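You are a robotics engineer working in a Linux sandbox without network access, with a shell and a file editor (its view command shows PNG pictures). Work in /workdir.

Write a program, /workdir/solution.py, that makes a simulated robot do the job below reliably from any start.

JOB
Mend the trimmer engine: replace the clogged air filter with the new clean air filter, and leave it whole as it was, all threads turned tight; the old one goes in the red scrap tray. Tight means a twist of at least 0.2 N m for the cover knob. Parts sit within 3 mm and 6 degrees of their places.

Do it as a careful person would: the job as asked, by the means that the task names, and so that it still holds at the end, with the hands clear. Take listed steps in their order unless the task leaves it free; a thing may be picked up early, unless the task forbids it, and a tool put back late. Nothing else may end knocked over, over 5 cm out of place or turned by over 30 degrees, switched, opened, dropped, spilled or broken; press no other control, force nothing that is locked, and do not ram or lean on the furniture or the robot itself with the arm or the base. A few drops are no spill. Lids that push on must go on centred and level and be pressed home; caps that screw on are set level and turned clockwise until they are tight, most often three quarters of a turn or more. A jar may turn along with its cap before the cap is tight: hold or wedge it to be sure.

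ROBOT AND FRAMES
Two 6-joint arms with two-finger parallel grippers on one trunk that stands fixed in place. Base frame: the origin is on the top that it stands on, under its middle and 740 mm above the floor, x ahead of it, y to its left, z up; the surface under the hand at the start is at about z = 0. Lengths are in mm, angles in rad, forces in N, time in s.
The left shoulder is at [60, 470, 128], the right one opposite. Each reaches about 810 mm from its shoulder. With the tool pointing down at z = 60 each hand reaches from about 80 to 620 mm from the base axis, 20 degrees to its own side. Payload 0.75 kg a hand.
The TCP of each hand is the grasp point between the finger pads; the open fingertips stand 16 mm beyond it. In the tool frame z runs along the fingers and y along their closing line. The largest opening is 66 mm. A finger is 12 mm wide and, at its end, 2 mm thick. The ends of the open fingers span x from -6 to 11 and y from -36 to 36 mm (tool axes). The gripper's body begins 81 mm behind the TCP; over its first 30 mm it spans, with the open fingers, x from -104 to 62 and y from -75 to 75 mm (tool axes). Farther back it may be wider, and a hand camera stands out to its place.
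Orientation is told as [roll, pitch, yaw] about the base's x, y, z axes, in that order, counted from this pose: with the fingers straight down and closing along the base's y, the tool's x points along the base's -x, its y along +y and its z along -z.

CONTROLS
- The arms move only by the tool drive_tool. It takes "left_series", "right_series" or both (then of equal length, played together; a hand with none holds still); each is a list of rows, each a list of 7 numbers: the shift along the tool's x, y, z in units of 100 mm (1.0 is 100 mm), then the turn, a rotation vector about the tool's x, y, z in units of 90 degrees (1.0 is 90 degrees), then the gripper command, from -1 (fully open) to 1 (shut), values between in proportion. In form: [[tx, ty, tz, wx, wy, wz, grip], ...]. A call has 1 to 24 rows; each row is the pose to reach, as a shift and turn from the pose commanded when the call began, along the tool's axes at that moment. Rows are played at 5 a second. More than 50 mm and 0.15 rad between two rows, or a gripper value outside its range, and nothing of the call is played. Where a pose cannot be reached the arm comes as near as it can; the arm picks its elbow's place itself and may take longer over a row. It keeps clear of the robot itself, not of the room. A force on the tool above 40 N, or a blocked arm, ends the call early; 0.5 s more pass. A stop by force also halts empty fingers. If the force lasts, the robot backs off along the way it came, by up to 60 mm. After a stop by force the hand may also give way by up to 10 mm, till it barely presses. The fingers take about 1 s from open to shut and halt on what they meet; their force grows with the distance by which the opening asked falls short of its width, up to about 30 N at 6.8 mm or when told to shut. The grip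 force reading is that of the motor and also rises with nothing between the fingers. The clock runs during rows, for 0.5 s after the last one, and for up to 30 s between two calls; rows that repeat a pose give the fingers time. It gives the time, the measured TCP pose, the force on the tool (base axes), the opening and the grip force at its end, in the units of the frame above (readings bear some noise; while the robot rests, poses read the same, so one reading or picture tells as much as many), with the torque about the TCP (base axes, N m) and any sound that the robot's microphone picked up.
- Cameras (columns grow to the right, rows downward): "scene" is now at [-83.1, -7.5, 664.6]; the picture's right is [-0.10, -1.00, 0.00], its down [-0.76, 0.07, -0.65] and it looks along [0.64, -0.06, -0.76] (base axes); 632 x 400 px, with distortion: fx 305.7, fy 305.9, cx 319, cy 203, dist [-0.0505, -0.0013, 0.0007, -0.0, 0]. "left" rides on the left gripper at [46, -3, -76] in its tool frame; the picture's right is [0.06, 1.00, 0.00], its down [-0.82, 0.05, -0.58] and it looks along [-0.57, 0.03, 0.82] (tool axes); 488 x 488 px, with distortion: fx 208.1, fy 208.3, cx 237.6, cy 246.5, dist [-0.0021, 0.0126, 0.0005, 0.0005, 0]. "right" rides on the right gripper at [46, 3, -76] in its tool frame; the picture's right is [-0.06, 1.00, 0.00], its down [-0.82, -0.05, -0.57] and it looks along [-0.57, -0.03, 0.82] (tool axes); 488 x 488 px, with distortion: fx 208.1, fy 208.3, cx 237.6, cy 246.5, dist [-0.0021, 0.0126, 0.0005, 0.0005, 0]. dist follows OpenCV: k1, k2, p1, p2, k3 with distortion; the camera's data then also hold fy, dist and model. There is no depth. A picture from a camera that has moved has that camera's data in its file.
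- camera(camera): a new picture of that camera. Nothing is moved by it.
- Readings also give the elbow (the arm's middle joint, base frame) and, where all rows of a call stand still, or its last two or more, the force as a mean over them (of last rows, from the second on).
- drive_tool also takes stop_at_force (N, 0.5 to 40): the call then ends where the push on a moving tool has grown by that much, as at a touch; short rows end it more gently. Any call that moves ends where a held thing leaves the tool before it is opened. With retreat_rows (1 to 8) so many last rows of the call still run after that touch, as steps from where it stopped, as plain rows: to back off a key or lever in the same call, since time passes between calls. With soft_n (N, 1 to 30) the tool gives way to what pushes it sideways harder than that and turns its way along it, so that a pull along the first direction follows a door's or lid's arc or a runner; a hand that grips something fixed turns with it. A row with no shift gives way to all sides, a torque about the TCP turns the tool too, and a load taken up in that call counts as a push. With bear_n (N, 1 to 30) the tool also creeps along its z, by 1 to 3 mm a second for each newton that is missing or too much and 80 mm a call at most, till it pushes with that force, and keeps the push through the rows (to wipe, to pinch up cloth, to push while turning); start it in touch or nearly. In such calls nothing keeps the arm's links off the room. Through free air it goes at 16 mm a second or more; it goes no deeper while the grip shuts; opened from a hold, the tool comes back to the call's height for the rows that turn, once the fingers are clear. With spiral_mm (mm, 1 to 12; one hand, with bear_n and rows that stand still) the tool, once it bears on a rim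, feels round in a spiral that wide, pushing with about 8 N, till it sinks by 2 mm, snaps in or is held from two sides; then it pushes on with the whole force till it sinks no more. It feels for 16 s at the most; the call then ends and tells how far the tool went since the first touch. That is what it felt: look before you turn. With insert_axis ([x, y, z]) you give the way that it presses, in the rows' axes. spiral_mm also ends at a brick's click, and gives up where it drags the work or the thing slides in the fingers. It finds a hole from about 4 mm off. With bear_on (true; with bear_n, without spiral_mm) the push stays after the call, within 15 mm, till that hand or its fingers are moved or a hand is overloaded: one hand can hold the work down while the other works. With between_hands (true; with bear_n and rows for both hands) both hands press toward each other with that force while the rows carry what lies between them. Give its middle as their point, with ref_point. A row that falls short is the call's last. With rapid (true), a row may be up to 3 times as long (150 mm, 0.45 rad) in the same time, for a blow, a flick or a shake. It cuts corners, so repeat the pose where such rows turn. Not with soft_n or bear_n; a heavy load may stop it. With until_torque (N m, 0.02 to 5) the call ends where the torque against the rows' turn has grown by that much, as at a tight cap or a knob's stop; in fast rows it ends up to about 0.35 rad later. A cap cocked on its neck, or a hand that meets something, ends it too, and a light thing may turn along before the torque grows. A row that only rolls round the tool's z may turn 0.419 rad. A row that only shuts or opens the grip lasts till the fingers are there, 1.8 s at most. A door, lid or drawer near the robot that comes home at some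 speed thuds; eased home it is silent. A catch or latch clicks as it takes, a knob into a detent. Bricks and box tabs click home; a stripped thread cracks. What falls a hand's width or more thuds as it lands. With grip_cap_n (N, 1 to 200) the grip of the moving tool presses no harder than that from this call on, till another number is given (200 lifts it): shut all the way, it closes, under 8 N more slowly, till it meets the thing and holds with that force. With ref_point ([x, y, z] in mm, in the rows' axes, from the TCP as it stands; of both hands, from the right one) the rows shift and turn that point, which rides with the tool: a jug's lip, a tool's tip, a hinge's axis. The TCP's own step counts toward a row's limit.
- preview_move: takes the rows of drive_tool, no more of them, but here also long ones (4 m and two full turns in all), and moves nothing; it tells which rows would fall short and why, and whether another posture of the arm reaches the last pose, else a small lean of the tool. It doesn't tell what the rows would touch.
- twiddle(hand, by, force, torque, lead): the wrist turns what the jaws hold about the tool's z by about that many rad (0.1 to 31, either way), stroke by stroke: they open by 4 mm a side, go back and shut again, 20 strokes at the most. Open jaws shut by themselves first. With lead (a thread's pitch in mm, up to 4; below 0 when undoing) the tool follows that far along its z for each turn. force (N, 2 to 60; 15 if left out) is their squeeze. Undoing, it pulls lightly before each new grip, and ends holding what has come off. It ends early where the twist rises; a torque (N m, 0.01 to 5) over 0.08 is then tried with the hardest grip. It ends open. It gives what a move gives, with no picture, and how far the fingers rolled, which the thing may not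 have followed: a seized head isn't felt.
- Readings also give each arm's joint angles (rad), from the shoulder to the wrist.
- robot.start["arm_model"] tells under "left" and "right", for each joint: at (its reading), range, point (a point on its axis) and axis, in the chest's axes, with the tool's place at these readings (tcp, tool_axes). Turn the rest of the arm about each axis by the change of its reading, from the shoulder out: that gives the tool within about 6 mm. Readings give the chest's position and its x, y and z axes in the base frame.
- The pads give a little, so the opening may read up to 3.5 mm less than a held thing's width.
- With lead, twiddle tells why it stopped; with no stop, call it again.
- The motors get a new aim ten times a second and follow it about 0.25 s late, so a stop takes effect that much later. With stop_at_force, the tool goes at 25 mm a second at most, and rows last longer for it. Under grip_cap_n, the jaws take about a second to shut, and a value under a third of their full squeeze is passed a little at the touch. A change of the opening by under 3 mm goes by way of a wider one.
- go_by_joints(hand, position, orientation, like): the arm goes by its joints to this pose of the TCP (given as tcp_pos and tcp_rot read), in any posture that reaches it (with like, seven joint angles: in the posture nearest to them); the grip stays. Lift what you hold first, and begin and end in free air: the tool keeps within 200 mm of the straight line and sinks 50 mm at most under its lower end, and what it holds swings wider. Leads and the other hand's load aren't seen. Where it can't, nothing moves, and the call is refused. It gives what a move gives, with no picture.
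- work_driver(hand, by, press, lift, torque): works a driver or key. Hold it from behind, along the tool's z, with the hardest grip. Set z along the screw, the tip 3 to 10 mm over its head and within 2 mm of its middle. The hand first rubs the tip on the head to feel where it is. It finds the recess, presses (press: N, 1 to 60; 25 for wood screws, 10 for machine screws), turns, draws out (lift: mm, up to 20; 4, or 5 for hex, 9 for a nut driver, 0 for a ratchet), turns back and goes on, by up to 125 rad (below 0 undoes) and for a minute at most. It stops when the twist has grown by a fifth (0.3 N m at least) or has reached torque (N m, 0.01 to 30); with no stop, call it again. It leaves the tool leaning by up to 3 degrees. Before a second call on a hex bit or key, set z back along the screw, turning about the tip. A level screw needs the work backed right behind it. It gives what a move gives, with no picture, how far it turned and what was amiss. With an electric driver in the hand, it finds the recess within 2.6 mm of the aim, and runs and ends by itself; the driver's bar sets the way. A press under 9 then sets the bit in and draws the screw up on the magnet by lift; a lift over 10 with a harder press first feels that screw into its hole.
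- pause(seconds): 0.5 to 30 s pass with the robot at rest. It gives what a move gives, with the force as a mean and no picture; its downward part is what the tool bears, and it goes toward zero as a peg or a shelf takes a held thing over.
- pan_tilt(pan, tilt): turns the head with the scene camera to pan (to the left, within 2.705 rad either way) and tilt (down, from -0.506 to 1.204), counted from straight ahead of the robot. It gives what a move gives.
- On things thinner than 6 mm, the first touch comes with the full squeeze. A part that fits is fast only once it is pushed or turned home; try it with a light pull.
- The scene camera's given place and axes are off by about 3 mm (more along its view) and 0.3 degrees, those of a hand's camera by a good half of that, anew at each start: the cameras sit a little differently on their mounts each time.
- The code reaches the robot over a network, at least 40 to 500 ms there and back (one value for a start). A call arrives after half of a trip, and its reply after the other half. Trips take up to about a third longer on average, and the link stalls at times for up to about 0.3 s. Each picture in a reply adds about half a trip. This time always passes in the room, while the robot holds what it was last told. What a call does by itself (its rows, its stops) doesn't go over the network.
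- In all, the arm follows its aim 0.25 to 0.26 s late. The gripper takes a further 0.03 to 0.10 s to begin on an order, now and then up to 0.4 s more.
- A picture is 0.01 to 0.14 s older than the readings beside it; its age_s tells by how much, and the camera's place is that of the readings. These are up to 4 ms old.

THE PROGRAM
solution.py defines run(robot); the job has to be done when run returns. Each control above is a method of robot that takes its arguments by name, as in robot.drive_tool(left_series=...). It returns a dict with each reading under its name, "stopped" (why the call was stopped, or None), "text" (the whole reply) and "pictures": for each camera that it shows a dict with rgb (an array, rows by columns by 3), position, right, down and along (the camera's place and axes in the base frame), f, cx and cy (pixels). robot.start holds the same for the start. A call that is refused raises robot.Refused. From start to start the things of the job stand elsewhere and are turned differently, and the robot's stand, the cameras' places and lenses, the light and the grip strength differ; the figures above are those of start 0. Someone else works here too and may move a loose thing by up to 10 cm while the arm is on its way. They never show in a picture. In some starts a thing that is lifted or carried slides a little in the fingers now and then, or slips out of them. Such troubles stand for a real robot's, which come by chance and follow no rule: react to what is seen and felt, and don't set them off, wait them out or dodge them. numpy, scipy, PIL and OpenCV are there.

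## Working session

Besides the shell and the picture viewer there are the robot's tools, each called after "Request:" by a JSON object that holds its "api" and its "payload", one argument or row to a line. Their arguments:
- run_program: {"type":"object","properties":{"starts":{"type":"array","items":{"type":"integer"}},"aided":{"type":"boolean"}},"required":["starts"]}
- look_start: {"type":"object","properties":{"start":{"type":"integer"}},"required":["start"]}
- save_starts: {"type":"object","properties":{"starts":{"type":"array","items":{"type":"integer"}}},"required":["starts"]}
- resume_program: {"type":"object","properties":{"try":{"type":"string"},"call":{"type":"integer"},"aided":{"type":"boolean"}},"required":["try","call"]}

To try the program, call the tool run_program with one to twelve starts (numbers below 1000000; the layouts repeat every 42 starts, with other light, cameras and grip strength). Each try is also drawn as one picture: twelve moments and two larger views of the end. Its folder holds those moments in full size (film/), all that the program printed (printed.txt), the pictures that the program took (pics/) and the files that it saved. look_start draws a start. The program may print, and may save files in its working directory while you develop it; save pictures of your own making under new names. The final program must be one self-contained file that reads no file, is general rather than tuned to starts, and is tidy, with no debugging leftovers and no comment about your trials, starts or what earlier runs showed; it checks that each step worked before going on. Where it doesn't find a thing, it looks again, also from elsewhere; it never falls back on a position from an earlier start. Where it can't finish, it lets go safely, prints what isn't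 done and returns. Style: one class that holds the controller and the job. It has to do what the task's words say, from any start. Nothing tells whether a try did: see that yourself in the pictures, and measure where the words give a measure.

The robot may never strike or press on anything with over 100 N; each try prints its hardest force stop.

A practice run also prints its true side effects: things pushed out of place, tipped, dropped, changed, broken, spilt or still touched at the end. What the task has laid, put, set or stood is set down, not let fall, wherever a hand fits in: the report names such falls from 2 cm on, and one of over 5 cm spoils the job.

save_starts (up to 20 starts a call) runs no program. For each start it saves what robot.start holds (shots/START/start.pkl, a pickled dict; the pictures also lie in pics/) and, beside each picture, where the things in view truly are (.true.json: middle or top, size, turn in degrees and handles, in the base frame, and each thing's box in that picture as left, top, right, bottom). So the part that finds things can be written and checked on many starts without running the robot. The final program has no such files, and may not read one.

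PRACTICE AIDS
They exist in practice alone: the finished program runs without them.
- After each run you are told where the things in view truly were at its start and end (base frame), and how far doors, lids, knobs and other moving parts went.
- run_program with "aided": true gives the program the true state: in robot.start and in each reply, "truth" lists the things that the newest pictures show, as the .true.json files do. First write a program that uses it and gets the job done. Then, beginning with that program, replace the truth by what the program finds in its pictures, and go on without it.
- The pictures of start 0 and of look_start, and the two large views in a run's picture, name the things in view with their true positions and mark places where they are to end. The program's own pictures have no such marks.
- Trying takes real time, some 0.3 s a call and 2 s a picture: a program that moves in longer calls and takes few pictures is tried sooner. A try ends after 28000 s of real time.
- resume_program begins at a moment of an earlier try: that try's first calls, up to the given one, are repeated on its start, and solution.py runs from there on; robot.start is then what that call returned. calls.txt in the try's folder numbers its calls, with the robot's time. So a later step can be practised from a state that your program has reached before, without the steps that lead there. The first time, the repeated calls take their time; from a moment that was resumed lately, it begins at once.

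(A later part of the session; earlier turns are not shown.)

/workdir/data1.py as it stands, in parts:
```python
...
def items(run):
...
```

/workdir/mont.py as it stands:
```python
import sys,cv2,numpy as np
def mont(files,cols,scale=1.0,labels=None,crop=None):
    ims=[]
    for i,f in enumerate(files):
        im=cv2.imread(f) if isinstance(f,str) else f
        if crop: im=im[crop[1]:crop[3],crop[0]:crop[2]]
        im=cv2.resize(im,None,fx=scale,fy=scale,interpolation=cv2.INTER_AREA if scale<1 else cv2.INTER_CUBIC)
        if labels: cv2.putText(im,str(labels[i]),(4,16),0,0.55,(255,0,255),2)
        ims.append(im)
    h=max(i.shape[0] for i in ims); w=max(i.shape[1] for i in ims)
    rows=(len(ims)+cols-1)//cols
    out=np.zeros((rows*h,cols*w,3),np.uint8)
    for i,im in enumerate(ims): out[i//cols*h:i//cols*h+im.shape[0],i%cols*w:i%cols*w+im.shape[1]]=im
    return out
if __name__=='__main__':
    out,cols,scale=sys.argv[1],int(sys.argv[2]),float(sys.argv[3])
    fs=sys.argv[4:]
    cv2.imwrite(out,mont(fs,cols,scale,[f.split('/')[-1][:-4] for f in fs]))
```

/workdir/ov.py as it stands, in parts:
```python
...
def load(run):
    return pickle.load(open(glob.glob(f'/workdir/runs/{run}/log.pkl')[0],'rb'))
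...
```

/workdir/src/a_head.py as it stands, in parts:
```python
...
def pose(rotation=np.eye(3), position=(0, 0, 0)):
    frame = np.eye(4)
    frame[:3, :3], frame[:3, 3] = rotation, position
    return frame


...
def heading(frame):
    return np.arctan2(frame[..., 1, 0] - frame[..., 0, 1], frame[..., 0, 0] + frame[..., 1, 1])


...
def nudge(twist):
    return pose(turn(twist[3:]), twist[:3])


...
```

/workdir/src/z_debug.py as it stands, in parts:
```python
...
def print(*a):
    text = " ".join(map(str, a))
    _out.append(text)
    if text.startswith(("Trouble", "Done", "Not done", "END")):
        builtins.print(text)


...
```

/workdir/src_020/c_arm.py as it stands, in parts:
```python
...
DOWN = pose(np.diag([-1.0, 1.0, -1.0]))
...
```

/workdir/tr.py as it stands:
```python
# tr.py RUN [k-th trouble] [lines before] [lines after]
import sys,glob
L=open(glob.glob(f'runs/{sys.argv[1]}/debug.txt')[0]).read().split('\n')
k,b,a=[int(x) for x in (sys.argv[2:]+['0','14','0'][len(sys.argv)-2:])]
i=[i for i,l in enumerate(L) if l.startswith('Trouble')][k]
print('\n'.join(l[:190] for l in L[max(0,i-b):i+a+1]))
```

```bash
cd /workdir; python3 tr.py 024_start87 3 62 30
```

```text
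    p118 engine/ sup 0.67 n 118 strain 10 [0.88 0.95 0.51] [ 0.03  0.15 -0.15]
      = TE [261.0, 46.0] -71.0
    d119 t198 r to [230.  91. 162.] err [-0.82 -1.51 13.59] [-1.21 -0.97  0.73] F [-2.2, -14.2, -3.3] w 63.1 n 1 
    wide 0.62 0.72
    p120 engine/ sup 0.72 n 126 strain 5 [ 0.72  3.48 -2.31] [-1.84  0.74 -0.37]
      = TE [261.0, 46.0] -71.0
    d121 t200 r to [230.  90. 162.] err [ 2.58 -0.44  0.44] [ 0.14 -0.1   0.19] F [-2.2, -15.2, -3.5] w 63.1 n 1 
    p122 engine/ sup 0.79 n 102 strain 3 [-0.64  0.43  0.4 ] [-0.17  0.22  0.02]
      = TE [261.0, 46.0] -71.0
    d123 t201 r to [230.  91. 162.] err [ 1.15 -0.09 -0.49] [-0.01  0.01  0.05] F [-1.6, -13.3, -2.3] w 63.1 n 1 
    p124 engine/ sup 0.77 n 102 strain 1 [-0.19  0.22  0.09] [-0.05  0.11 -0.  ]
      = TE [261.0, 46.0] -71.0
    d127 t205 r to [232.  92. 202.] err [-1.32 -0.41  0.13] [-0.29 -0.25  0.07] F [-2.8, -15.3, -5.0] w 66.0 n 4 
Trouble when trying to put the clogged filter in the red tray: the fingers didn't close on the clogged filter
STEP draw the hands back at n=127 t=205 cpu=21 wall=395
[draw_back ] n=127 t=205
    d129 t208 r to [226.  76. 262.] err [-0.82  0.05  6.61] [-0.4  -0.04 -0.05] F [-1.3, -11.5, -4.1] w 66.0 n 7 
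STEP put the clogged filter in the red tray at n=129 t=208 cpu=21 wall=398
[plan old] n=129 t=208
   -> ['right', ([0.0, -6.0, 3.0], 90, [0.0, 0.48]), ([318.0, -263.0, 26.0], -17, [0.0, 0.0]), True] 0.1s
[reach_for right old] n=129 t=208
    d130 t210 r to [229.  88. 237.] err [ -1.6    3.25 -11.16] [ 0.26  0.38 -0.24] F [-2.8, -15.4, -6.1] w 66.0 n 2 
    wide 0.58 0.72
    p131 engine/ sup 0.72 n 161 strain 3 [-0.39 -2.87  0.46] [ 2.16 -1.68 -0.07]
      = TE [261.0, 46.0] -71.0
    d132 t211 r to [222.  90. 188.] err [-1.1   0.11 -6.33] [ 0.41  0.54 -0.15] F [2.9, 19.5, 3.2] w 63.0 n 2 
    wide 0.7 0.81
    p133 engine/ sup 0.81 n 125 strain 7 [2.89 3.64 0.28] [-2.48  0.89 -0.67]
      = TE [261.0, 46.0] -71.0
    d134 t213 r to [222.  89. 188.] err [ 0.73  0.53 -1.7 ] [ 0.24 -0.24 -0.09] F [-2.1, -16.1, -5.0] w 63.0 n 1 
    p135 engine/ sup 0.77 n 131 strain 4 [-0.74  0.19 -0.09] [-0.3  -0.16  0.04]
      = TE [261.0, 46.0] -71.0
    ! 136 ["stopped in row 5 (right hand): the force on the tool changed by as much as was asked; the commanded pose now lies on the row's lin"]
    d136 t215 r to [223.  91. 162.] err [-0.58  0.86  0.43] [0.33 0.29 0.12] F [1.2, 10.1, 2.5] w 63.0 n 5 STOP
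    d139 t219 r to [222.  91. 197.] err [-0.96 -1.65 12.98] [-1.13 -0.42  0.7 ] F [-2.9, -15.9, -5.4] w 66.0 n 4 
Trouble when trying to put the clogged filter in the red tray: the fingers didn't close on the clogged filter
STEP draw the hands back at n=139 t=219 cpu=22 wall=415
[draw_back ] n=139 t=219
    d141 t222 r to [216.  72. 270.] err [ 2.04 -2.47 -0.7 ] [-0.21 -0.15  0.21] F [-2.2, -15.1, -6.2] w 66.0 n 7 
STEP put the clogged filter in the red tray at n=141 t=222 cpu=22 wall=418
[plan old] n=141 t=222
   -> ['right', ([0.0, -6.0, 3.0], 90, [0.0, 0.48]), ([318.0, -263.0, 26.0], -17, [0.0, 0.0]), True] 0.1s
[reach_for right old] n=141 t=222
    d142 t223 r to [222.  88. 237.] err [-0.77 -1.44  1.5 ] [-0.14  0.28  0.05] F [-0.6, -8.8, -2.1] w 66.0 n 2 
    wide 0.67 0.72
    p143 engine/ sup 0.67 n 181 strain 7 [-1.52  0.78  0.96] [-0.1  -0.4   0.07]
      = TE [261.0, 46.0] -71.0
    d144 t225 r to [223.  93. 188.] err [-0.89  1.08  0.54] [-0.21  0.07  0.27] F [2.9, 15.8, 2.7] w 63.1 n 3 
    p145 engine/ sup 0.77 n 128 strain 2 [ 1.11 -0.4  -0.21] [-0.12 -0.01 -0.13]
      = TE [261.0, 46.0] -71.0
    d146 t226 r to [223.  92. 188.] err [-0.65  0.63  1.4 ] [-0.17 -0.35 -0.09] F [3.5, 21.0, 4.6] w 63.1 n 1 
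    p147 engine/ sup 0.77 n 133 strain 1 [ 0.04  0.38 -0.25] [ 0.   -0.01 -0.01]
      = TE [261.0, 46.0] -71.0
    d148 t229 r to [223.  93. 162.] err [ 1.08  0.2  -0.38] [-0.17 -0.03  0.06] F [3.5, 20.7, 2.1] w 63.1 n 6 
[lift_off right old] n=149 t=230
    d150 t233 r to [225.  92. 222.] err [0.6  1.12 0.02] [ 0.05 -0.18 -0.11] F [-1.6, -12.7, -4.6] w 44.4 n 12 
    p151 old/right sup 0.90 n 156 strain 5 [1.43 0.27 3.17] [-0.34  0.18  0.41]
    wide 0.65 0.72
    p151 engine/ sup 0.65 n 114 strain 2 [-0.63  0.02  0.26] [-0.05 -0.12  0.02]
      = old [ 1.22  1.13 59.81] [-0.15  0.13] yaw 0.5 inhand [-2.55 -0.34  4.68] [-27.8    0.05] TE [261.0, 46.0] -71.0 T old [246.0, 96.0, 208.0] -71.0 0 est [229.89  94.75 208.  ]
    ! 153 ['stopped in row 8 (right hand): the force on the tool passed its limit at 48 N (the readings are from after the stop); the commande']
    d153 t238 r to [ 377. -367.  170.] err [-151.08  383.57   33.9 ] [ -4.61 -26.58  -3.01] F [0.5, 1.2, 2.8] w 44.9 n 27 STOP
Trouble when trying to put the clogged filter in the red tray: the right arm was stopped on its way
STEP draw the hands back at n=153 t=238 cpu=24 wall=450
[draw_back ] n=153 t=238
    d154 t239 r to [226.  16. 264.] err [-1.22 -1.64  4.4 ] [-0.6  -0.16  0.14] F [-2.8, -11.8, -5.6] w 44.9 n 6 
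STEP put the clogged filter in the red tray at n=154 t=239 cpu=24 wall=453
[plan old] n=154 t=239
   -> ['right', ([-0.0, -5.0, 3.0], 90, [0.0, 0.49]), ([318.0, -263.0, 26.0], -17, [0.0, 0.0]), True] 0.0s
    d155 t244 r to [ 377. -367.  170.] err [-2.76 -1.57 -2.08] [-0.84  0.54 -0.06] F [0.4, 0.1, 3.0] w 44.9 n 20 
    p156 old/right sup 0.93 n 147 strain 22 [-0.65 -2.6   5.29] [ 6.61 -2.83 -1.73]
    p156 engine/ sup 0.00 n 0 strain 0 [0. 0. 0.] [0. 0. 0.]
    p156 tray/ sup 0.82 n 48 strain 3 [-4.97 11.75 -3.01] [0.19 0.18 1.92]
      = inhand [-2.84  0.28 -1.21] [-21.82   2.9 ] T old [376.0, -371.0, 159.0] -73.0 23 est [ 378.31 -370.14  161.81]
[set_down old] n=156 t=244
    d157 t247 r to [ 311. -267.   59.] err [ 1.47 -0.8  -2.49] [0.1  0.13 0.08] F [1.5, 0.6, 3.8] w 44.9 n 9 
    p158 old/right sup 0.91 n 147 strain 0 [-0.02 -0.27  0.2 ] [ 0.07 -0.1  -0.07]
    p158 engine/ sup 0.69 n 24 strain 4 [-4.38 -1.78  0.83] [-0.12  0.17  0.98]
      = inhand [-2.66  0.32 -1.49] [-21.76   3.01] TE [261.0, 46.0] -71.0 T old [314.0, -266.0, 44.0] -17.0 0 est [ 314.05 -267.88   47.58]
    d159 t249 r to [ 311. -267.   37.] err [-1.36  0.47 -2.1 ] [-0.35  0.1  -0.38] F [1.4, -0.1, 3.3] w 44.9 n 4 
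    ! 160 ["stopped in row 6 (right hand): the force on the tool changed by as much as was asked; the commanded pose now lies on the row's lin"]
    d160 t251 r to [ 311. -267.   13.] err [-0.75  1.89 13.72] [-0.33 -0.24 -0.79] F [3.2, 2.2, -0.1] w 44.9 n 11 STOP
    d162 t254 r to [ 308. -264.   58.] err [ 0.22 -1.    0.23] [0.32 0.15 0.5 ] F [1.6, 0.5, -5.7] w 62.8 n 4 
    p163 engine/ sup 0.79 n 34 strain 2 [-1.59  0.66  0.25] [-0.13  0.06  0.36]
    p163 old/table sup 0.93 n 194 strain 2 [ 1.14 -0.36  2.61] [ 0.11 -0.25  0.07]
      = TE [261.0, 46.0] -71.0 T old [312.0, -262.0, 15.0] -16.0 0 est [ 311.24 -263.16   17.08]
STEP fit the clean filter at n=163 t=254 cpu=25 wall=482
[plan new] n=163 t=254
   -> ['left', ([0.0, 0.0, 2.0], 0, [0.0, 0.0]), ([232.0, 99.0, 159.0], 111, [0.0, 0.0]), True] 0.0s
[reach_for left new] n=163 t=254
    d164 t258 r to [ 260. -423.  310.] err [ 0.55 -0.3   1.  ] [-0.11  0.02 -0.28] F [-0.6, 1.1, -4.1] w 62.8 n 15 
    d165 t261 l to [241. 349. 102.] err [-0.64 -0.68  1.66] [-0.   -0.54  0.23] F [1.7, 0.2, 4.1] w 66.0 n 8 
    p166 engine/ sup 0.00 n 0 strain 0 [0. 0. 0.] [0. 0. 0.]
```

```bash
cd /workdir; python3 - <<'E'
import pickle
for run,ns in (('024_start9',range(103,108)),('024_start87',list(range(104,108))+list(range(123,128))+list(range(136,140))+list(range(148,155)))):
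    L=pickle.load(open(f'runs/{run}/log.pkl','rb'))
    for n,c,a,o in L['log']:
        if n in ns and c=='drive_tool': print(run,n,{k:(v if 'series' not in k else len(v)) for k,v in a.items()},o['right_width'],o['right_gripper_force'],o['right_wrist_force'],o['right_tcp_pos'],o['right_joint angles'])
E
rm -f v/a.png; python3 ov.py 024_start87 1.3 3 97 99 103 124 147 151
```

```text
024_start9 103 {'right_series': 1} 62.9 0.0 [0.5, 1.5, 3.1] [186.6, 90.1, 156.8] [1.449, 0.668, 0.0, 0.843, -0.291, 1.431, 1.056]
024_start9 105 {'right_series': 1, 'grip_cap_n': 20} 53.1 19.6 [-2.0, -11.1, 0.6] [186.5, 89.6, 156.1] [1.447, 0.668, 0.0, 0.845, -0.29, 1.433, 1.054]
024_start9 106 {'right_series': 1} 65.9 0.0 [-1.7, -15.6, -4.4] [186.9, 88.3, 152.2] [1.447, 0.677, 0.0, 0.841, -0.29, 1.44, 1.056]
024_start9 107 {'right_series': 5} 65.9 0.1 [-2.7, -16.9, -5.1] [186.7, 88.8, 190.7] [1.447, 0.716, 0.0, 0.644, -0.288, 1.597, 1.009]
024_start87 104 {'right_series': 5, 'stop_at_force': 20} 63.2 0.1 [3.2, 17.3, 3.1] [241.0, 94.0, 159.5] [1.395, 0.695, 0.0, 0.826, -0.415, 1.367, 1.154]
024_start87 105 {'right_series': 1, 'grip_cap_n': 20} 52.8 20.0 [2.1, 7.2, -0.6] [241.3, 92.8, 157.2] [1.393, 0.691, 0.0, 0.838, -0.419, 1.361, 1.161]
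024_start87 106 {'right_series': 1} 66.2 0.0 [1.7, 5.0, -1.5] [241.2, 92.8, 157.5] [1.393, 0.691, 0.0, 0.836, -0.419, 1.361, 1.159]
024_start87 107 {'right_series': 4} 66.2 0.0 [-2.2, -15.9, -4.6] [240.1, 96.8, 191.8] [1.396, 0.74, 0.0, 0.63, -0.405, 1.506, 1.093]
024_start87 123 {'right_series': 1} 63.1 0.0 [-1.6, -13.3, -2.3] [242.7, 92.3, 158.3] [1.393, 0.689, 0.0, 0.84, -0.424, 1.36, 1.161]
024_start87 125 {'right_series': 1, 'grip_cap_n': 20} 52.6 18.8 [-2.7, -10.0, 1.3] [243.6, 93.0, 158.7] [1.391, 0.689, 0.0, 0.84, -0.424, 1.354, 1.173]
024_start87 126 {'right_series': 1} 66.0 0.1 [-0.4, -6.9, -0.8] [243.6, 93.1, 158.6] [1.391, 0.689, 0.0, 0.84, -0.424, 1.354, 1.161]
024_start87 127 {'right_series': 4} 66.0 0.1 [-2.8, -15.3, -5.0] [242.2, 92.6, 198.7] [1.395, 0.705, 0.0, 0.675, -0.417, 1.485, 1.101]
024_start87 136 {'right_series': 5, 'stop_at_force': 20} 63.0 0.0 [1.2, 10.1, 2.5] [240.6, 93.7, 160.9] [1.398, 0.716, 0.0, 0.78, -0.422, 1.41, 1.147]
024_start87 137 {'right_series': 1, 'grip_cap_n': 20} 53.1 19.2 [1.8, 12.3, 0.2] [240.9, 92.9, 155.7] [1.396, 0.712, 0.0, 0.805, -0.422, 1.393, 1.154]
024_start87 138 {'right_series': 1} 66.0 0.1 [1.5, 10.6, 0.5] [240.9, 92.9, 155.8] [1.396, 0.71, 0.0, 0.805, -0.422, 1.393, 1.154]
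024_start87 139 {'right_series': 4} 66.0 0.1 [-2.9, -15.9, -5.4] [239.5, 90.6, 208.6] [1.396, 0.71, 0.0, 0.63, -0.41, 1.527, 1.091]
024_start87 148 {'right_series': 6, 'stop_at_force': 20} 63.1 0.0 [3.5, 20.7, 2.1] [242.3, 93.5, 160.1] [1.395, 0.712, 0.0, 0.789, -0.422, 1.4, 1.145]
024_start87 149 {'right_series': 1, 'grip_cap_n': 20} 44.4 19.7 [-0.7, -1.5, -2.7] [243.0, 92.8, 164.0] [1.393, 0.709, 0.0, 0.782, -0.422, 1.408, 1.143]
024_start87 150 {'right_series': 12} 44.4 19.1 [-1.6, -12.7, -4.6] [243.5, 93.8, 220.7] [1.393, 0.831, 0.0, 0.361, -0.421, 1.679, 1.014]
024_start87 152 {'right_series': 20} 44.4 19.0 [1.3, 4.5, -1.9] [242.5, 85.2, 239.8] [1.393, 0.841, 0.0, 0.271, -0.428, 1.754, 0.977]
024_start87 153 {'right_series': 8} 44.9 19.9 [0.5, 1.2, 2.8] [241.5, 16.5, 202.8] [1.34, 0.34, 0.0, 1.258, -0.353, 1.244, 1.122]
024_start87 154 {'right_series': 6} 44.9 21.0 [-2.8, -11.8, -5.6] [240.0, 15.0, 267.2] [1.34, 0.346, 0.0, 1.037, -0.332, 1.438, 1.045]
```

View /workdir/v/a.png

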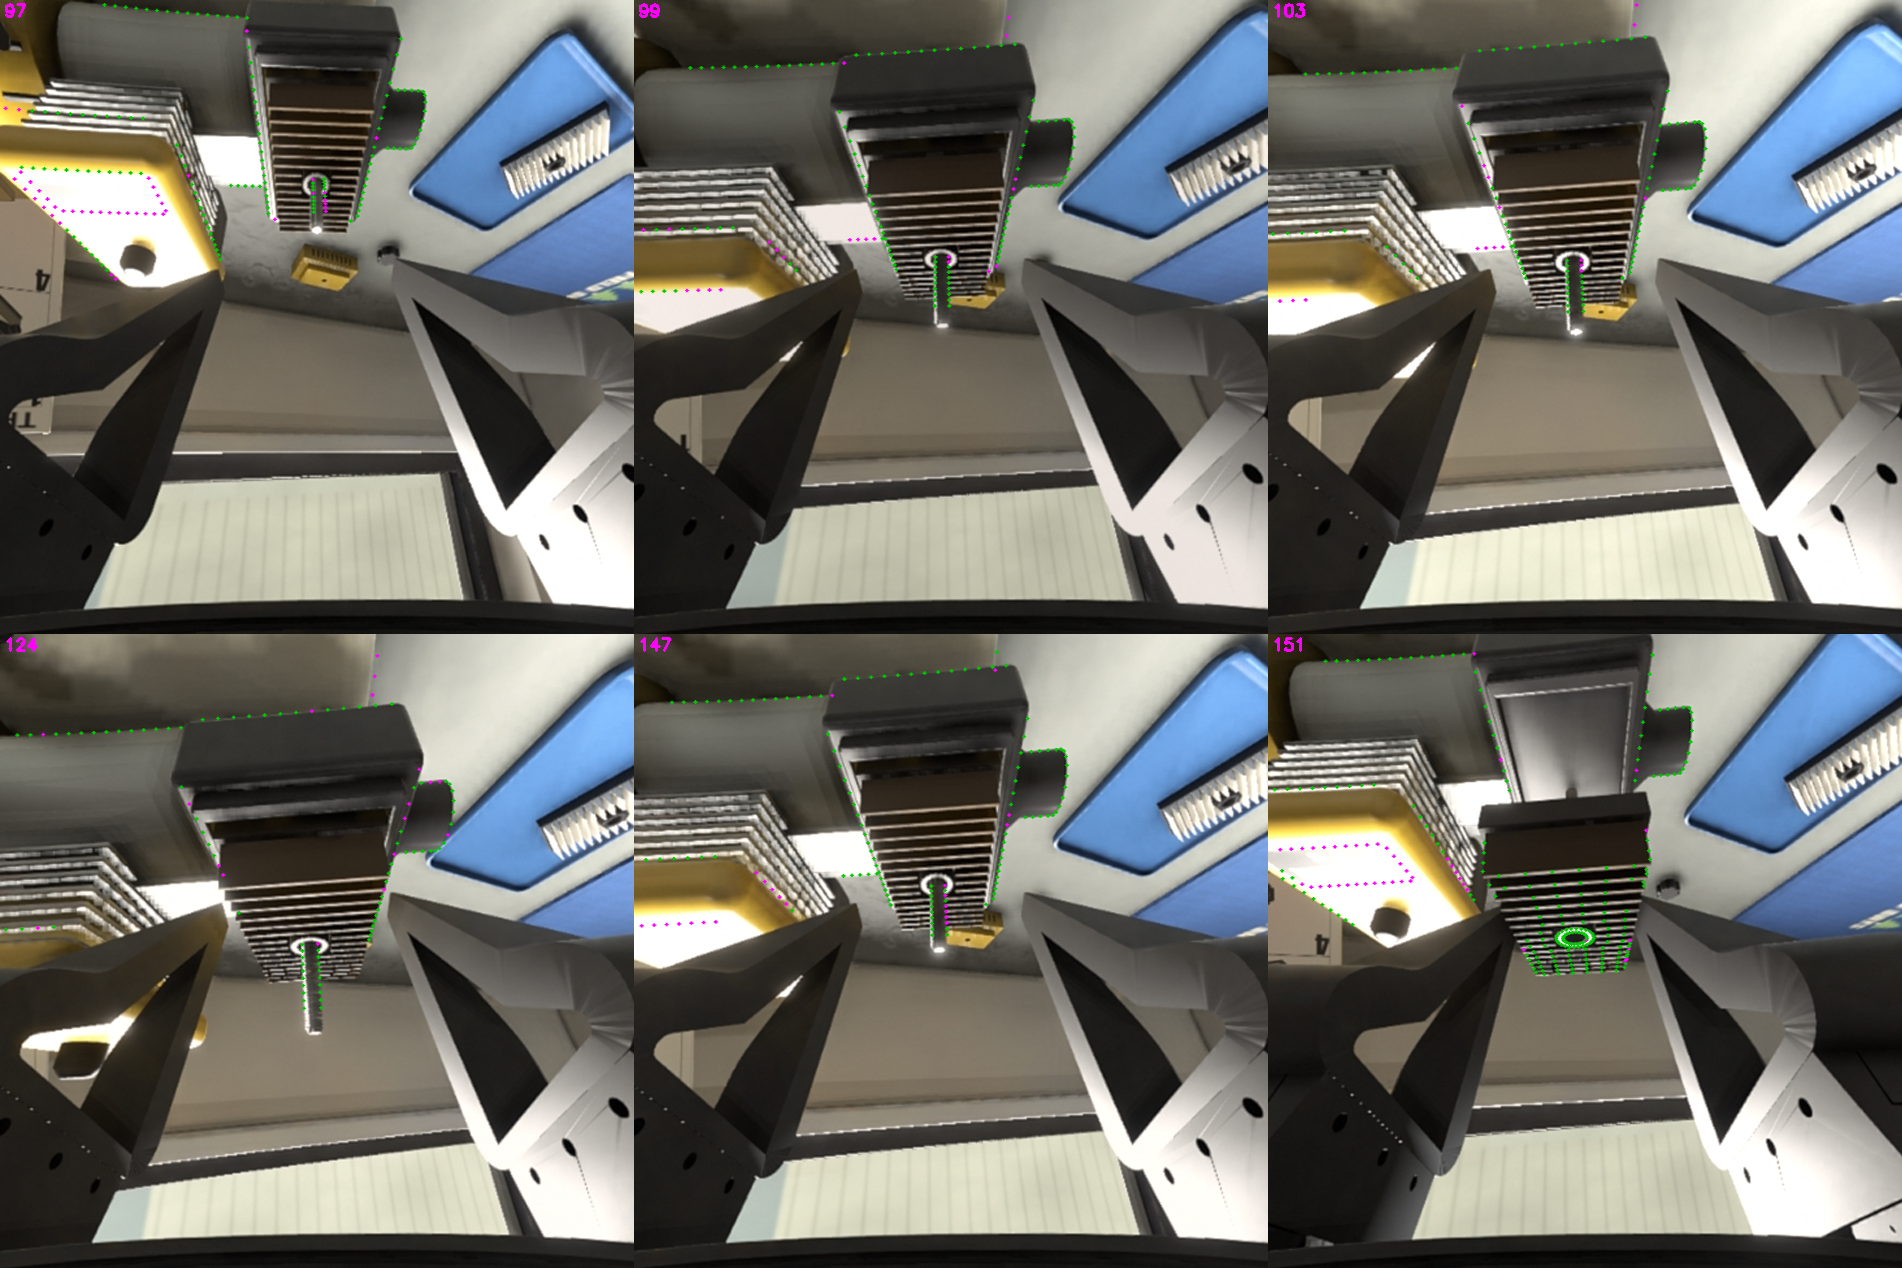

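```bash
cd /workdir; python3 - <<'E'
import pickle
exec(''.join(open(f'/workdir/src/{n}.py').read() for n in('a_head','b_vision','c_arm')))
np.set_printoptions(precision=2,suppress=True,linewidth=200)
L=pickle.load(open(f'runs/024_start87/log.pkl','rb'))
prev=None
for n,c,a,o in L['log']:
    if n in (152,153):
        T=pose(Rotation.from_euler('xyz',prev['right_tcp_rot']).as_matrix(),prev['right_tcp_pos'])@DOWN
        for r in a['right_series']:
            r=np.array(r); G=T@nudge(np.r_[r[:3]*100,r[3:6]*np.pi/2]); print(n,G[:3,3],G[:3,2],np.degrees(heading(G@DOWN)).round())
        print(o['text'][:900])
    if 'right_tcp_pos' in o: prev=o
E
```

```text
152 [240.92  85.71 242.46] [ 0.44  0.17 -0.88] 16.0
152 [238.34  77.61 264.22] [ 0.45  0.18 -0.88] 16.0
152 [232.6   59.63 287.11] [ 0.44  0.16 -0.88] 16.0
152 [257.87  52.6  287.3 ] [ 0.42  0.17 -0.89] 16.0
152 [280.67  41.16 286.95] [ 0.4   0.15 -0.9 ] 16.0
152 [302.55  28.54 287.42] [ 0.38  0.15 -0.91] 16.0
152 [319.     6.27 286.95] [ 0.36  0.14 -0.92] 16.0
152 [333.99 -16.36 286.56] [ 0.34  0.14 -0.93] 15.0
152 [347.48 -39.32 286.21] [ 0.32  0.13 -0.94] 15.0
152 [359.46 -62.55 285.88] [ 0.3   0.12 -0.94] 15.0
152 [369.94 -85.93 285.58] [ 0.28  0.11 -0.95] 15.0
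152 [ 378.92 -109.39  285.29] [ 0.26  0.11 -0.96] 15.0
152 [ 386.42 -132.86  285.02] [ 0.24  0.1  -0.97] 15.0
152 [ 391.29 -157.43  284.39] [ 0.22  0.08 -0.97] 15.0
152 [ 395.81 -180.59  284.17] [ 0.19  0.08 -0.98] 15.0
152 [ 398.91 -203.5   283.95] [ 0.17  0.07 -0.98] 14.0
152 [ 400.64 -226.07  283.75] [ 0.15  0.06 -0.99] 14.0
152 [ 401.03 -248.25  283.55] [ 0.13  0.05 -0.99] 14.0
152 [ 400.11 -269.94  283.36] [ 0.11  0.05 -0.99] 14.0
152 [ 397.94 -291.08  283.18] [ 0.08  0.04 -1.  ] 14.0
time: 235.1
left_tcp_pos: [258.5, 433.2, 318.2]
left_tcp_rot: [0.052, -0.035, -0.04]
left_wrist_force: [0.0, 0.5, -0.7]
left_moment: [-0.04, -0.01, -0.01]
left_width: 66.0
left_gripper_force: 0.0
left_joint angles: [0.239, -0.485, 0.0, 1.73, -0.061, 1.874, 0.182]
left_elbow: [-26.9, 492.8, 422.7]
right_tcp_pos: [242.5, 85.2, 239.8]
right_tcp_rot: [0.033, -0.488, 0.269]
right_wrist_force: [1.3, 4.5, -1.9]
right_moment: [0.19, 0.0, 0.1]
right_width: 44.4
right_gripper_force: 19.0
right_joint angles: [1.393, 0.841, 0.0, 0.271, -0.428, 1.754, 0.977]
right_elbow: [106.3, -209.1, 283.8]
right hand out of reach, approached as far as the arm can: row 2 (row 2: the arm is stretched; short by 12.0 mm and 0.0 rad)
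right joints allow a turn about the tool's z of: [2.094, -4.014]
chest position: [0.2, 0.0, 128.0]
chest axes: [[1.0, 0.0, 0.0], [0.0, 1.0, 0.0], [0.0, 0.0, 1.0]]
head pan, tilt: [0.0, 0.
153 [240.44  64.81 236.22] [ 0.42  0.15 -0.89] 16.0
153 [237.27  45.1  232.27] [ 0.4   0.14 -0.9 ] 16.0
153 [233.05  26.11 228.01] [ 0.38  0.14 -0.91] 16.0
153 [227.82   7.92 223.43] [ 0.36  0.13 -0.92] 15.0
153 [239.65  11.52 198.78] [ 0.37  0.13 -0.92] 15.0
153 [250.01  14.58 173.49] [ 0.37  0.13 -0.92] 15.0
153 [264.02  18.72 142.6 ] [ 0.35  0.13 -0.93] 15.0
153 [273.92  21.54 117.12] [ 0.35  0.13 -0.93] 15.0
time: 237.5
left_tcp_pos: [258.5, 433.3, 318.2]
left_tcp_rot: [0.052, -0.035, -0.04]
left_wrist_force: [-0.1, -0.4, -0.4]
left_moment: [-0.03, -0.01, 0.01]
left_width: 66.0
left_gripper_force: 0.1
left_joint angles: [0.241, -0.485, 0.0, 1.73, -0.061, 1.874, 0.182]
left_elbow: [-26.9, 492.8, 422.7]
right_tcp_pos: [241.5, 16.5, 202.8]
right_tcp_rot: [0.106, -0.445, 0.256]
right_wrist_force: [0.5, 1.2, 2.8]
right_moment: [-0.28, 0.15, -0.1]
right_width: 44.9
right_gripper_force: 19.9
right_joint angles: [1.34, 0.34, 0.0, 1.258, -0.353, 1.244, 1.122]
right_elbow: [99.0, -316.1, 389.7]
right joints allow a turn about the tool's z of: [1.92, -4.189]
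chest position: [0.2, 0.0, 128.0]
chest axes: [[1.0, 0.0, 0.0], [0.0, 1.0, 0.0], [0.0, 0.0, 1.0]]
head pan, tilt: [0.0, 0.998]
stops so far: 1, the hardest at 48 N
stopped in row 8 (right hand): the force on the tool passed its limit at 48 N (the r
```

```bash
cd /workdir; grep -l "out of reach" runs/02[04]_*/debug.txt runs/019*/debug.txt; grep -h "out of reach\|fell short\|short by" runs/0{18,19,20,24}_*/debug.txt | cut -c1-200 | head; python3 - <<'E'
import pickle,numpy as np
s=pickle.load(open('shots/0/start.pkl','rb')); print(s['arm_model']['right']['range'])
import glob
m=[]
for f in glob.glob('runs/02[04]_*/log.pkl'):
    L=pickle.load(open(f,'rb'))
    for h in('left','right'):
        q=np.array([o[h+'_joint angles'] for n,c,a,o in L['log'] if h+'_joint angles' in o]); m.append(q[:,3].min())
print(np.sort(m)[:12])
E
cat em6.py | head -60; cat bun.py
```

```text
[[-3.05433, 3.05433], [-1.81514, 1.22173], [0.0, 0.0], [0.03491, 3.10669], [-3.05433, 3.05433], [-1.8326, 2.19911], [-3.05433, 3.05433]]
[0.271 0.361 0.37  0.414 0.424 0.426 0.426 0.428 0.429 0.435 0.438 0.438]
from ov import *
import os,time
def track2(picture, model, prior, spread, mask=None):
    def score(fit): return fit.support - 0.002 * strain(prior, fit.frame, spread)
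    best=track(picture,model,prior,spread,mask)
    root=np.linalg.cholesky(spread)
    for _ in range(2):
        if best.support>0.8 or best.count==0: break
        values,vectors=np.linalg.eigh(root.T@best.information@root+np.eye(6))
        here=twist_of(inverse(prior)@best.frame)
        steps=[k*root@vectors[:,i]/np.sqrt(values[i]) for i in range(2) for k in (-8,-4,4,8)]
        new=max([fit_edges(picture,model,prior,spread,mask,here+s,(1.3,.9,.7)) for s in steps],key=score)
        if score(new)<score(best)+.01: break
        best=new
    return best
for run in sorted(os.listdir('runs')):
    if run[:3] not in('019','020'): continue
    L=load(run)
    for t in L['traces']:
        if t['name']!='engine' or t['fit'][2]<15 or t['fit'][1]>0.66: continue
        c=pic(run,t['n']); mask=mask_of(t); m=Shape(np.vstack([ENGINE.edges,t['model'][0][854:]]),np.vstack([ENGINE.solids,t['model'][1][11:]]))
        f=track(c,m,t['prior'],t['spread'],mask)
        if f.support>.7: continue
        sh=twist_map(inverse(t['prior'])@inverse(L['mount'][t['side']])@upright(z=-120))
        wide=t['spread']+sh@variances(5,5,5,.04,.04,.04)@sh.T
        t0=time.time(); g=track(c,m,t['prior'],wide,mask); h=track2(c,m,t['prior'],wide,mask); dt=time.time()-t0
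        tw=twist_of(inverse(f.frame)@h.frame)
        print(run[2:],t['n'],t['side'][0],'was %.2f now %.2f wide %.2f %.2f n %d'%(t['fit'][1],f.support,g.support,h.support,f.count),tw[:3].round(1),np.degrees(tw[3:]).round(1))
from ov import *
def sight_i(picture, model, frame, mask=None):
    e=model.edges.copy(); kinds=e[:,10].copy()
    e[:,10]=kinds  # index trick below
    eye = inverse(frame)[:3, 3]
    points, tangent, shows = outline(model.edges, eye)
    seen = carry(frame, points); pixels = project(picture, seen)
    height, width = picture["rgb"].shape[:2]
    index = np.flatnonzero(shows & (seen[:, 2] > 20) & (pixels > 3).all(1) & (pixels < (width - 4, height - 4)).all(1))
    if mask is not None: index = index[mask[pixels[index, 1].astype(int), pixels[index, 0].astype(int)] == 0]
    index = index[~hidden(points[index], eye, model.solids)]
    along = project(picture, carry(frame, points[index] + 0.5 * tangent[index])) - pixels[index]
    length = np.linalg.norm(along, axis=1, keepdims=True) + 1e-9
    keep = length[:, 0] * seen[index, 2] > 0.12 * picture["f"]; index = index[keep]
    return index, points[index], pixels[index], (along[:, ::-1] * (-1, 1) / length)[keep]
def bundle(V,build,par,prior,sigs=(1.5,1.3,1.3,.9,.9,.9,.7,.7,.7,.7,.7,.7)):
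    keys=list(par); P0=dict(par); par=dict(par); pr=np.array([prior.get(k,prior.get(k.split('_')[0],2)) for k in keys])
    for sg in sigs:
        S=np.diag(1/pr**2); b=-S@np.array([par[k]-P0[k] for k in keys]); keep=[]; Ms={}
        for c in V:
            if c['state'] not in Ms: Ms[c['state']]=[build(par,c['state'])]+[build({**par,k:par[k]+.002},c['state']) if '_' not in k or k.endswith('_'+c['state']) else None for k in keys]
            sh=Ms[c['state']][0]; T=c['T']; eye=inverse(T)[:3,3]
            i,X,uv,n=sight_i(c,sh,T,c['mask']); off,g=steps_across(c['rgb'].astype(np.float32),sh.edges[i,10],uv,n,int(2*sg+2))
            J=np.sum(pixel_slopes(c,T,X)*n,2).T
            Jp=np.stack([np.sum((project(c,carry(T,outline(m.edges[i],eye)[0]))-uv)*n,1)/.002 if m is not None and len(m.edges)==len(sh.edges) else np.zeros(len(i)) for m in Ms[c['state']][1:]],1)
            w0=g**2/(g**2+10**2); w=w0*np.exp(-off**2/(2*sg*sg)); w/=w.sum(1,keepdims=True)+.15; ws=w.sum(1)[:,None]; r=(w*off).sum(1)
            A=J.T@(J*ws)+np.diag([.01]*3+[400]*3); jr=J.T@r
            Bm=J.T@(Jp*ws); Ai=np.linalg.inv(A)
            S=S+Jp.T@(Jp*ws)-Bm.T@Ai@Bm; b=b+Jp.T@r-Bm.T@Ai@jr; keep.append((Ai,Bm,jr)); c['s']=(w0*np.exp(-off**2/2)).max(1).mean()
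        d=np.linalg.solve(S,b)*1.2
        for k,x in zip(keys,d): par[k]+=x
        for c,(Ai,Bm,jr) in zip(V,keep): c['T']=c['T']@nudge(Ai@(jr*1.2-Bm@d))
    sd=np.sqrt(np.diag(np.linalg.inv(S)))
    print(' '.join(f'{k}={par[k]:.2f}({s:.2f})' for k,s in zip(keys,sd))); print('support',np.mean([c['s'] for c in V]).round(3),np.sort([c['s'] for c in V])[:8].round(2))
    return {k:float(v) for k,v in par.items()}
def view(run,n,name='engine',state=''):
    t=[t for t in load(run)['traces'] if t['n']==n and t['name']==name][-1]
    c=pic(run,n); c.update(T=t['fit'][0],mask=mask_of(t),state=state,tag=f'{run}:{n}'); return cgrep: runs/018_*/debug.txt: No such file or directory
```

```bash
cd /workdir; cat > zz.py <<'E'
# zz.py RUN scale cols x0,y0,x1,y1 n... : plain zooms with gamma
import sys; from ov import *
run,s,cols=sys.argv[1],float(sys.argv[2]),int(sys.argv[3]); c=list(map(int,sys.argv[4].split(','))); ims=[]
for n in sys.argv[5:]:
    r=run
    if ':' in n: r,n=n.split(':')
    im=pic(r,int(n))['rgb'][c[1]:c[3],c[0]:c[2],::-1]; im=(255*(im/255.)**.7).astype(np.uint8)
    ims.append(cv2.resize(im,None,fx=s,fy=s,interpolation=cv2.INTER_CUBIC))
cv2.imwrite('v/a.png',mont(ims,cols,1,sys.argv[5:]))
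E
rm -f v/a.png; python3 zz.py 024_start87 3.2 3 140,0,340,330 124 151 147
```

```text
(no output)
```

View /workdir/v/a.png

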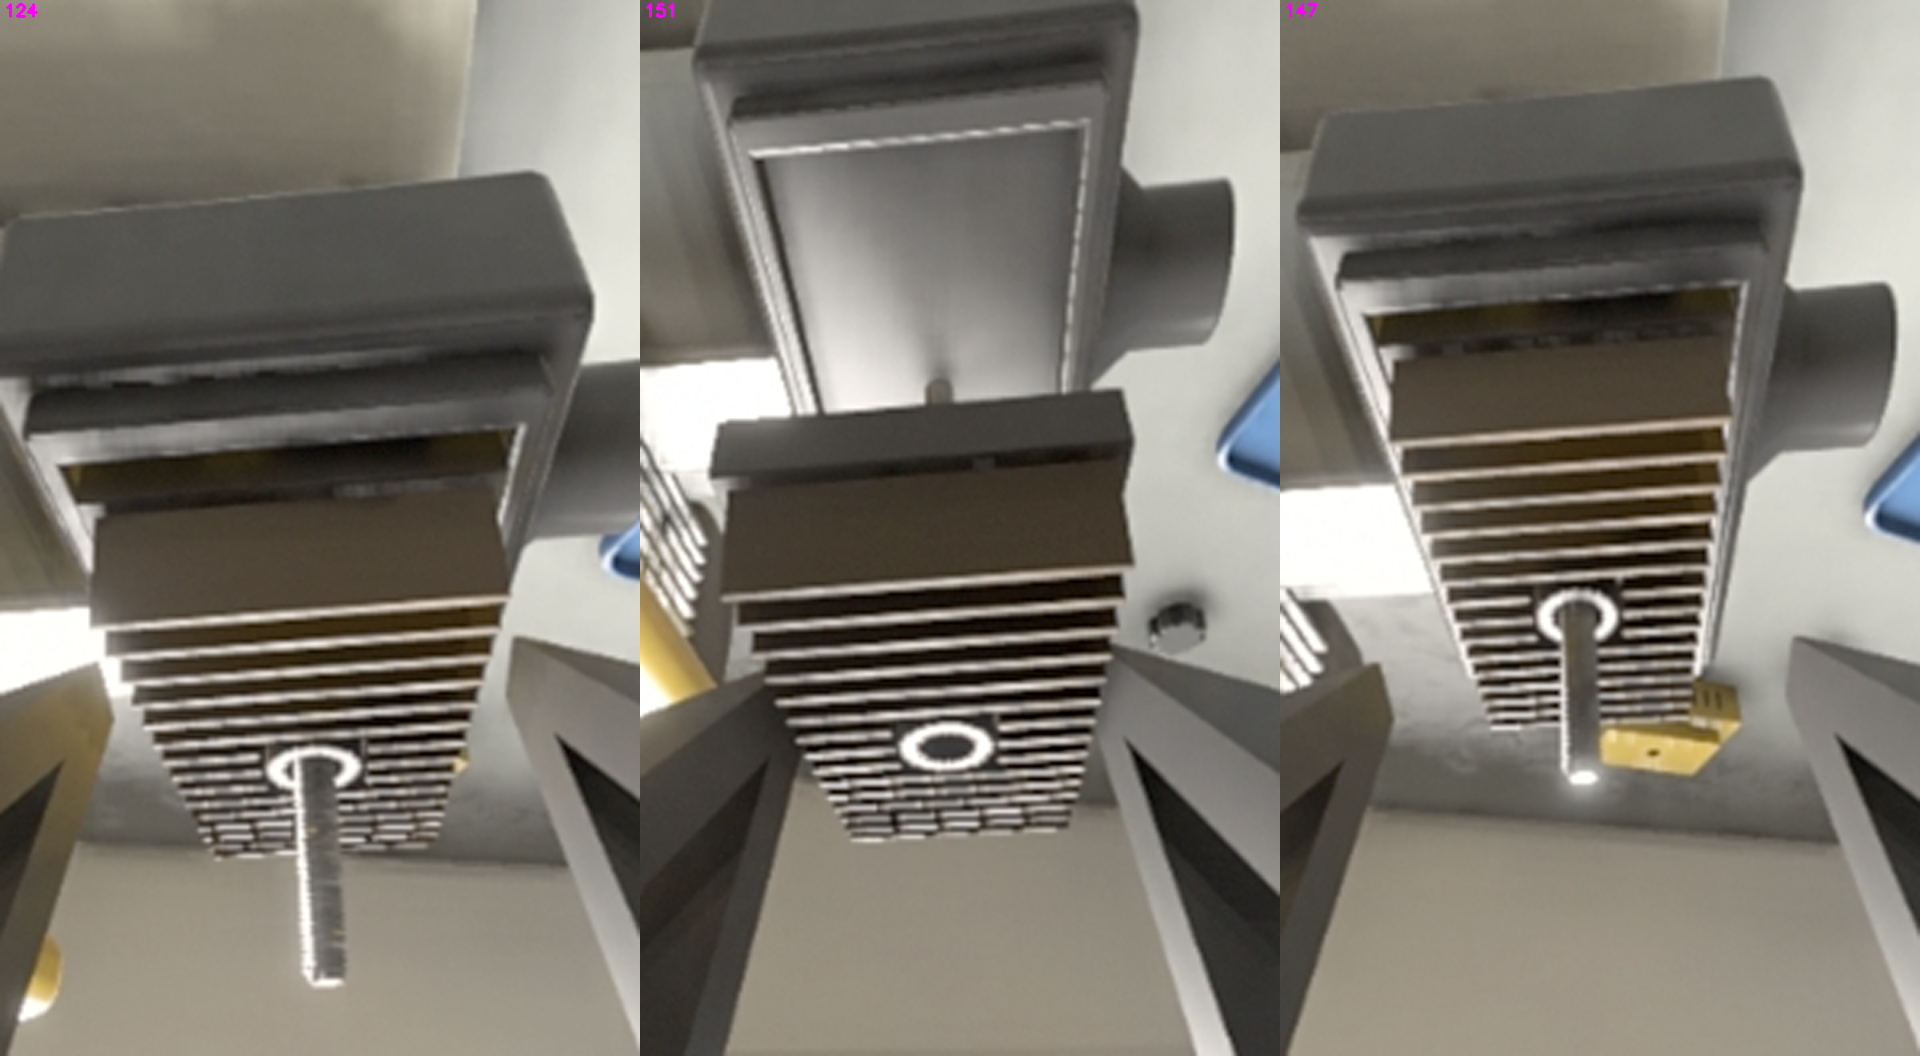

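```bash
cd /workdir; cat em4.py | head -70; ls -la EP*.pkl EV*.pkl; du -sh runs; df -h /workdir | tail -1
```

```text
from em3 import *
par,Ts=pickle.load(open('EP.pkl','rb'))
for c,T in zip(V,Ts): c['T']=T
par=run(V,build,par,dict(ux=.01,uy=.01,fa=.05,lz=.3,az1=.02),(.9,)*6+(.7,)*14)
pickle.dump((par,[c['T'] for c in V]),open('EP2.pkl','wb'))
m=build(par)
# views of the bare engine, or with filter, from various directions
sel=[c for c in V if len(c['rest'][0])==0 and c['s']>.7]
eyes=np.array([inverse(c['T'])[:3,3] for c in sel])
az=np.arctan2(eyes[:,1],eyes[:,0]); ims=[];tags=[]
for a in np.radians([-150,-90,-30,60,100,170]):
    k=np.argmin(np.abs(wrapped(az-a))*100+np.linalg.norm(eyes,axis=1)*.3+30*np.array([len(c['rest'][1]) for c in sel])); c=sel[k]
    im=cv2.resize(c['rgb'][...,::-1],None,fx=1.3,fy=1.3,interpolation=cv2.INTER_CUBIC)
    ims.append(draw(c,Shape(m.edges,np.vstack([m.solids,c['rest'][1]])),c['T'],1.3,np.unpackbits(c['mask']).reshape(488,488),im)[:420]); tags.append(c['tag']+str(eyes[k].round()))
cv2.imwrite('v/a.png',mont(ims,3,1,tags))
-rw-r--r-- 1 agent agent     60958 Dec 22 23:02 EP.pkl
-rw-r--r-- 1 agent agent     60958 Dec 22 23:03 EP2.pkl
-rw-r--r-- 1 agent agent  44955513 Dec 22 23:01 EV.pkl
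-rw-r--r-- 1 agent agent 277908186 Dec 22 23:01 EV2.pkl
2.2G	runs
/dev/vda        252G  4.7G   77G   6% /
```

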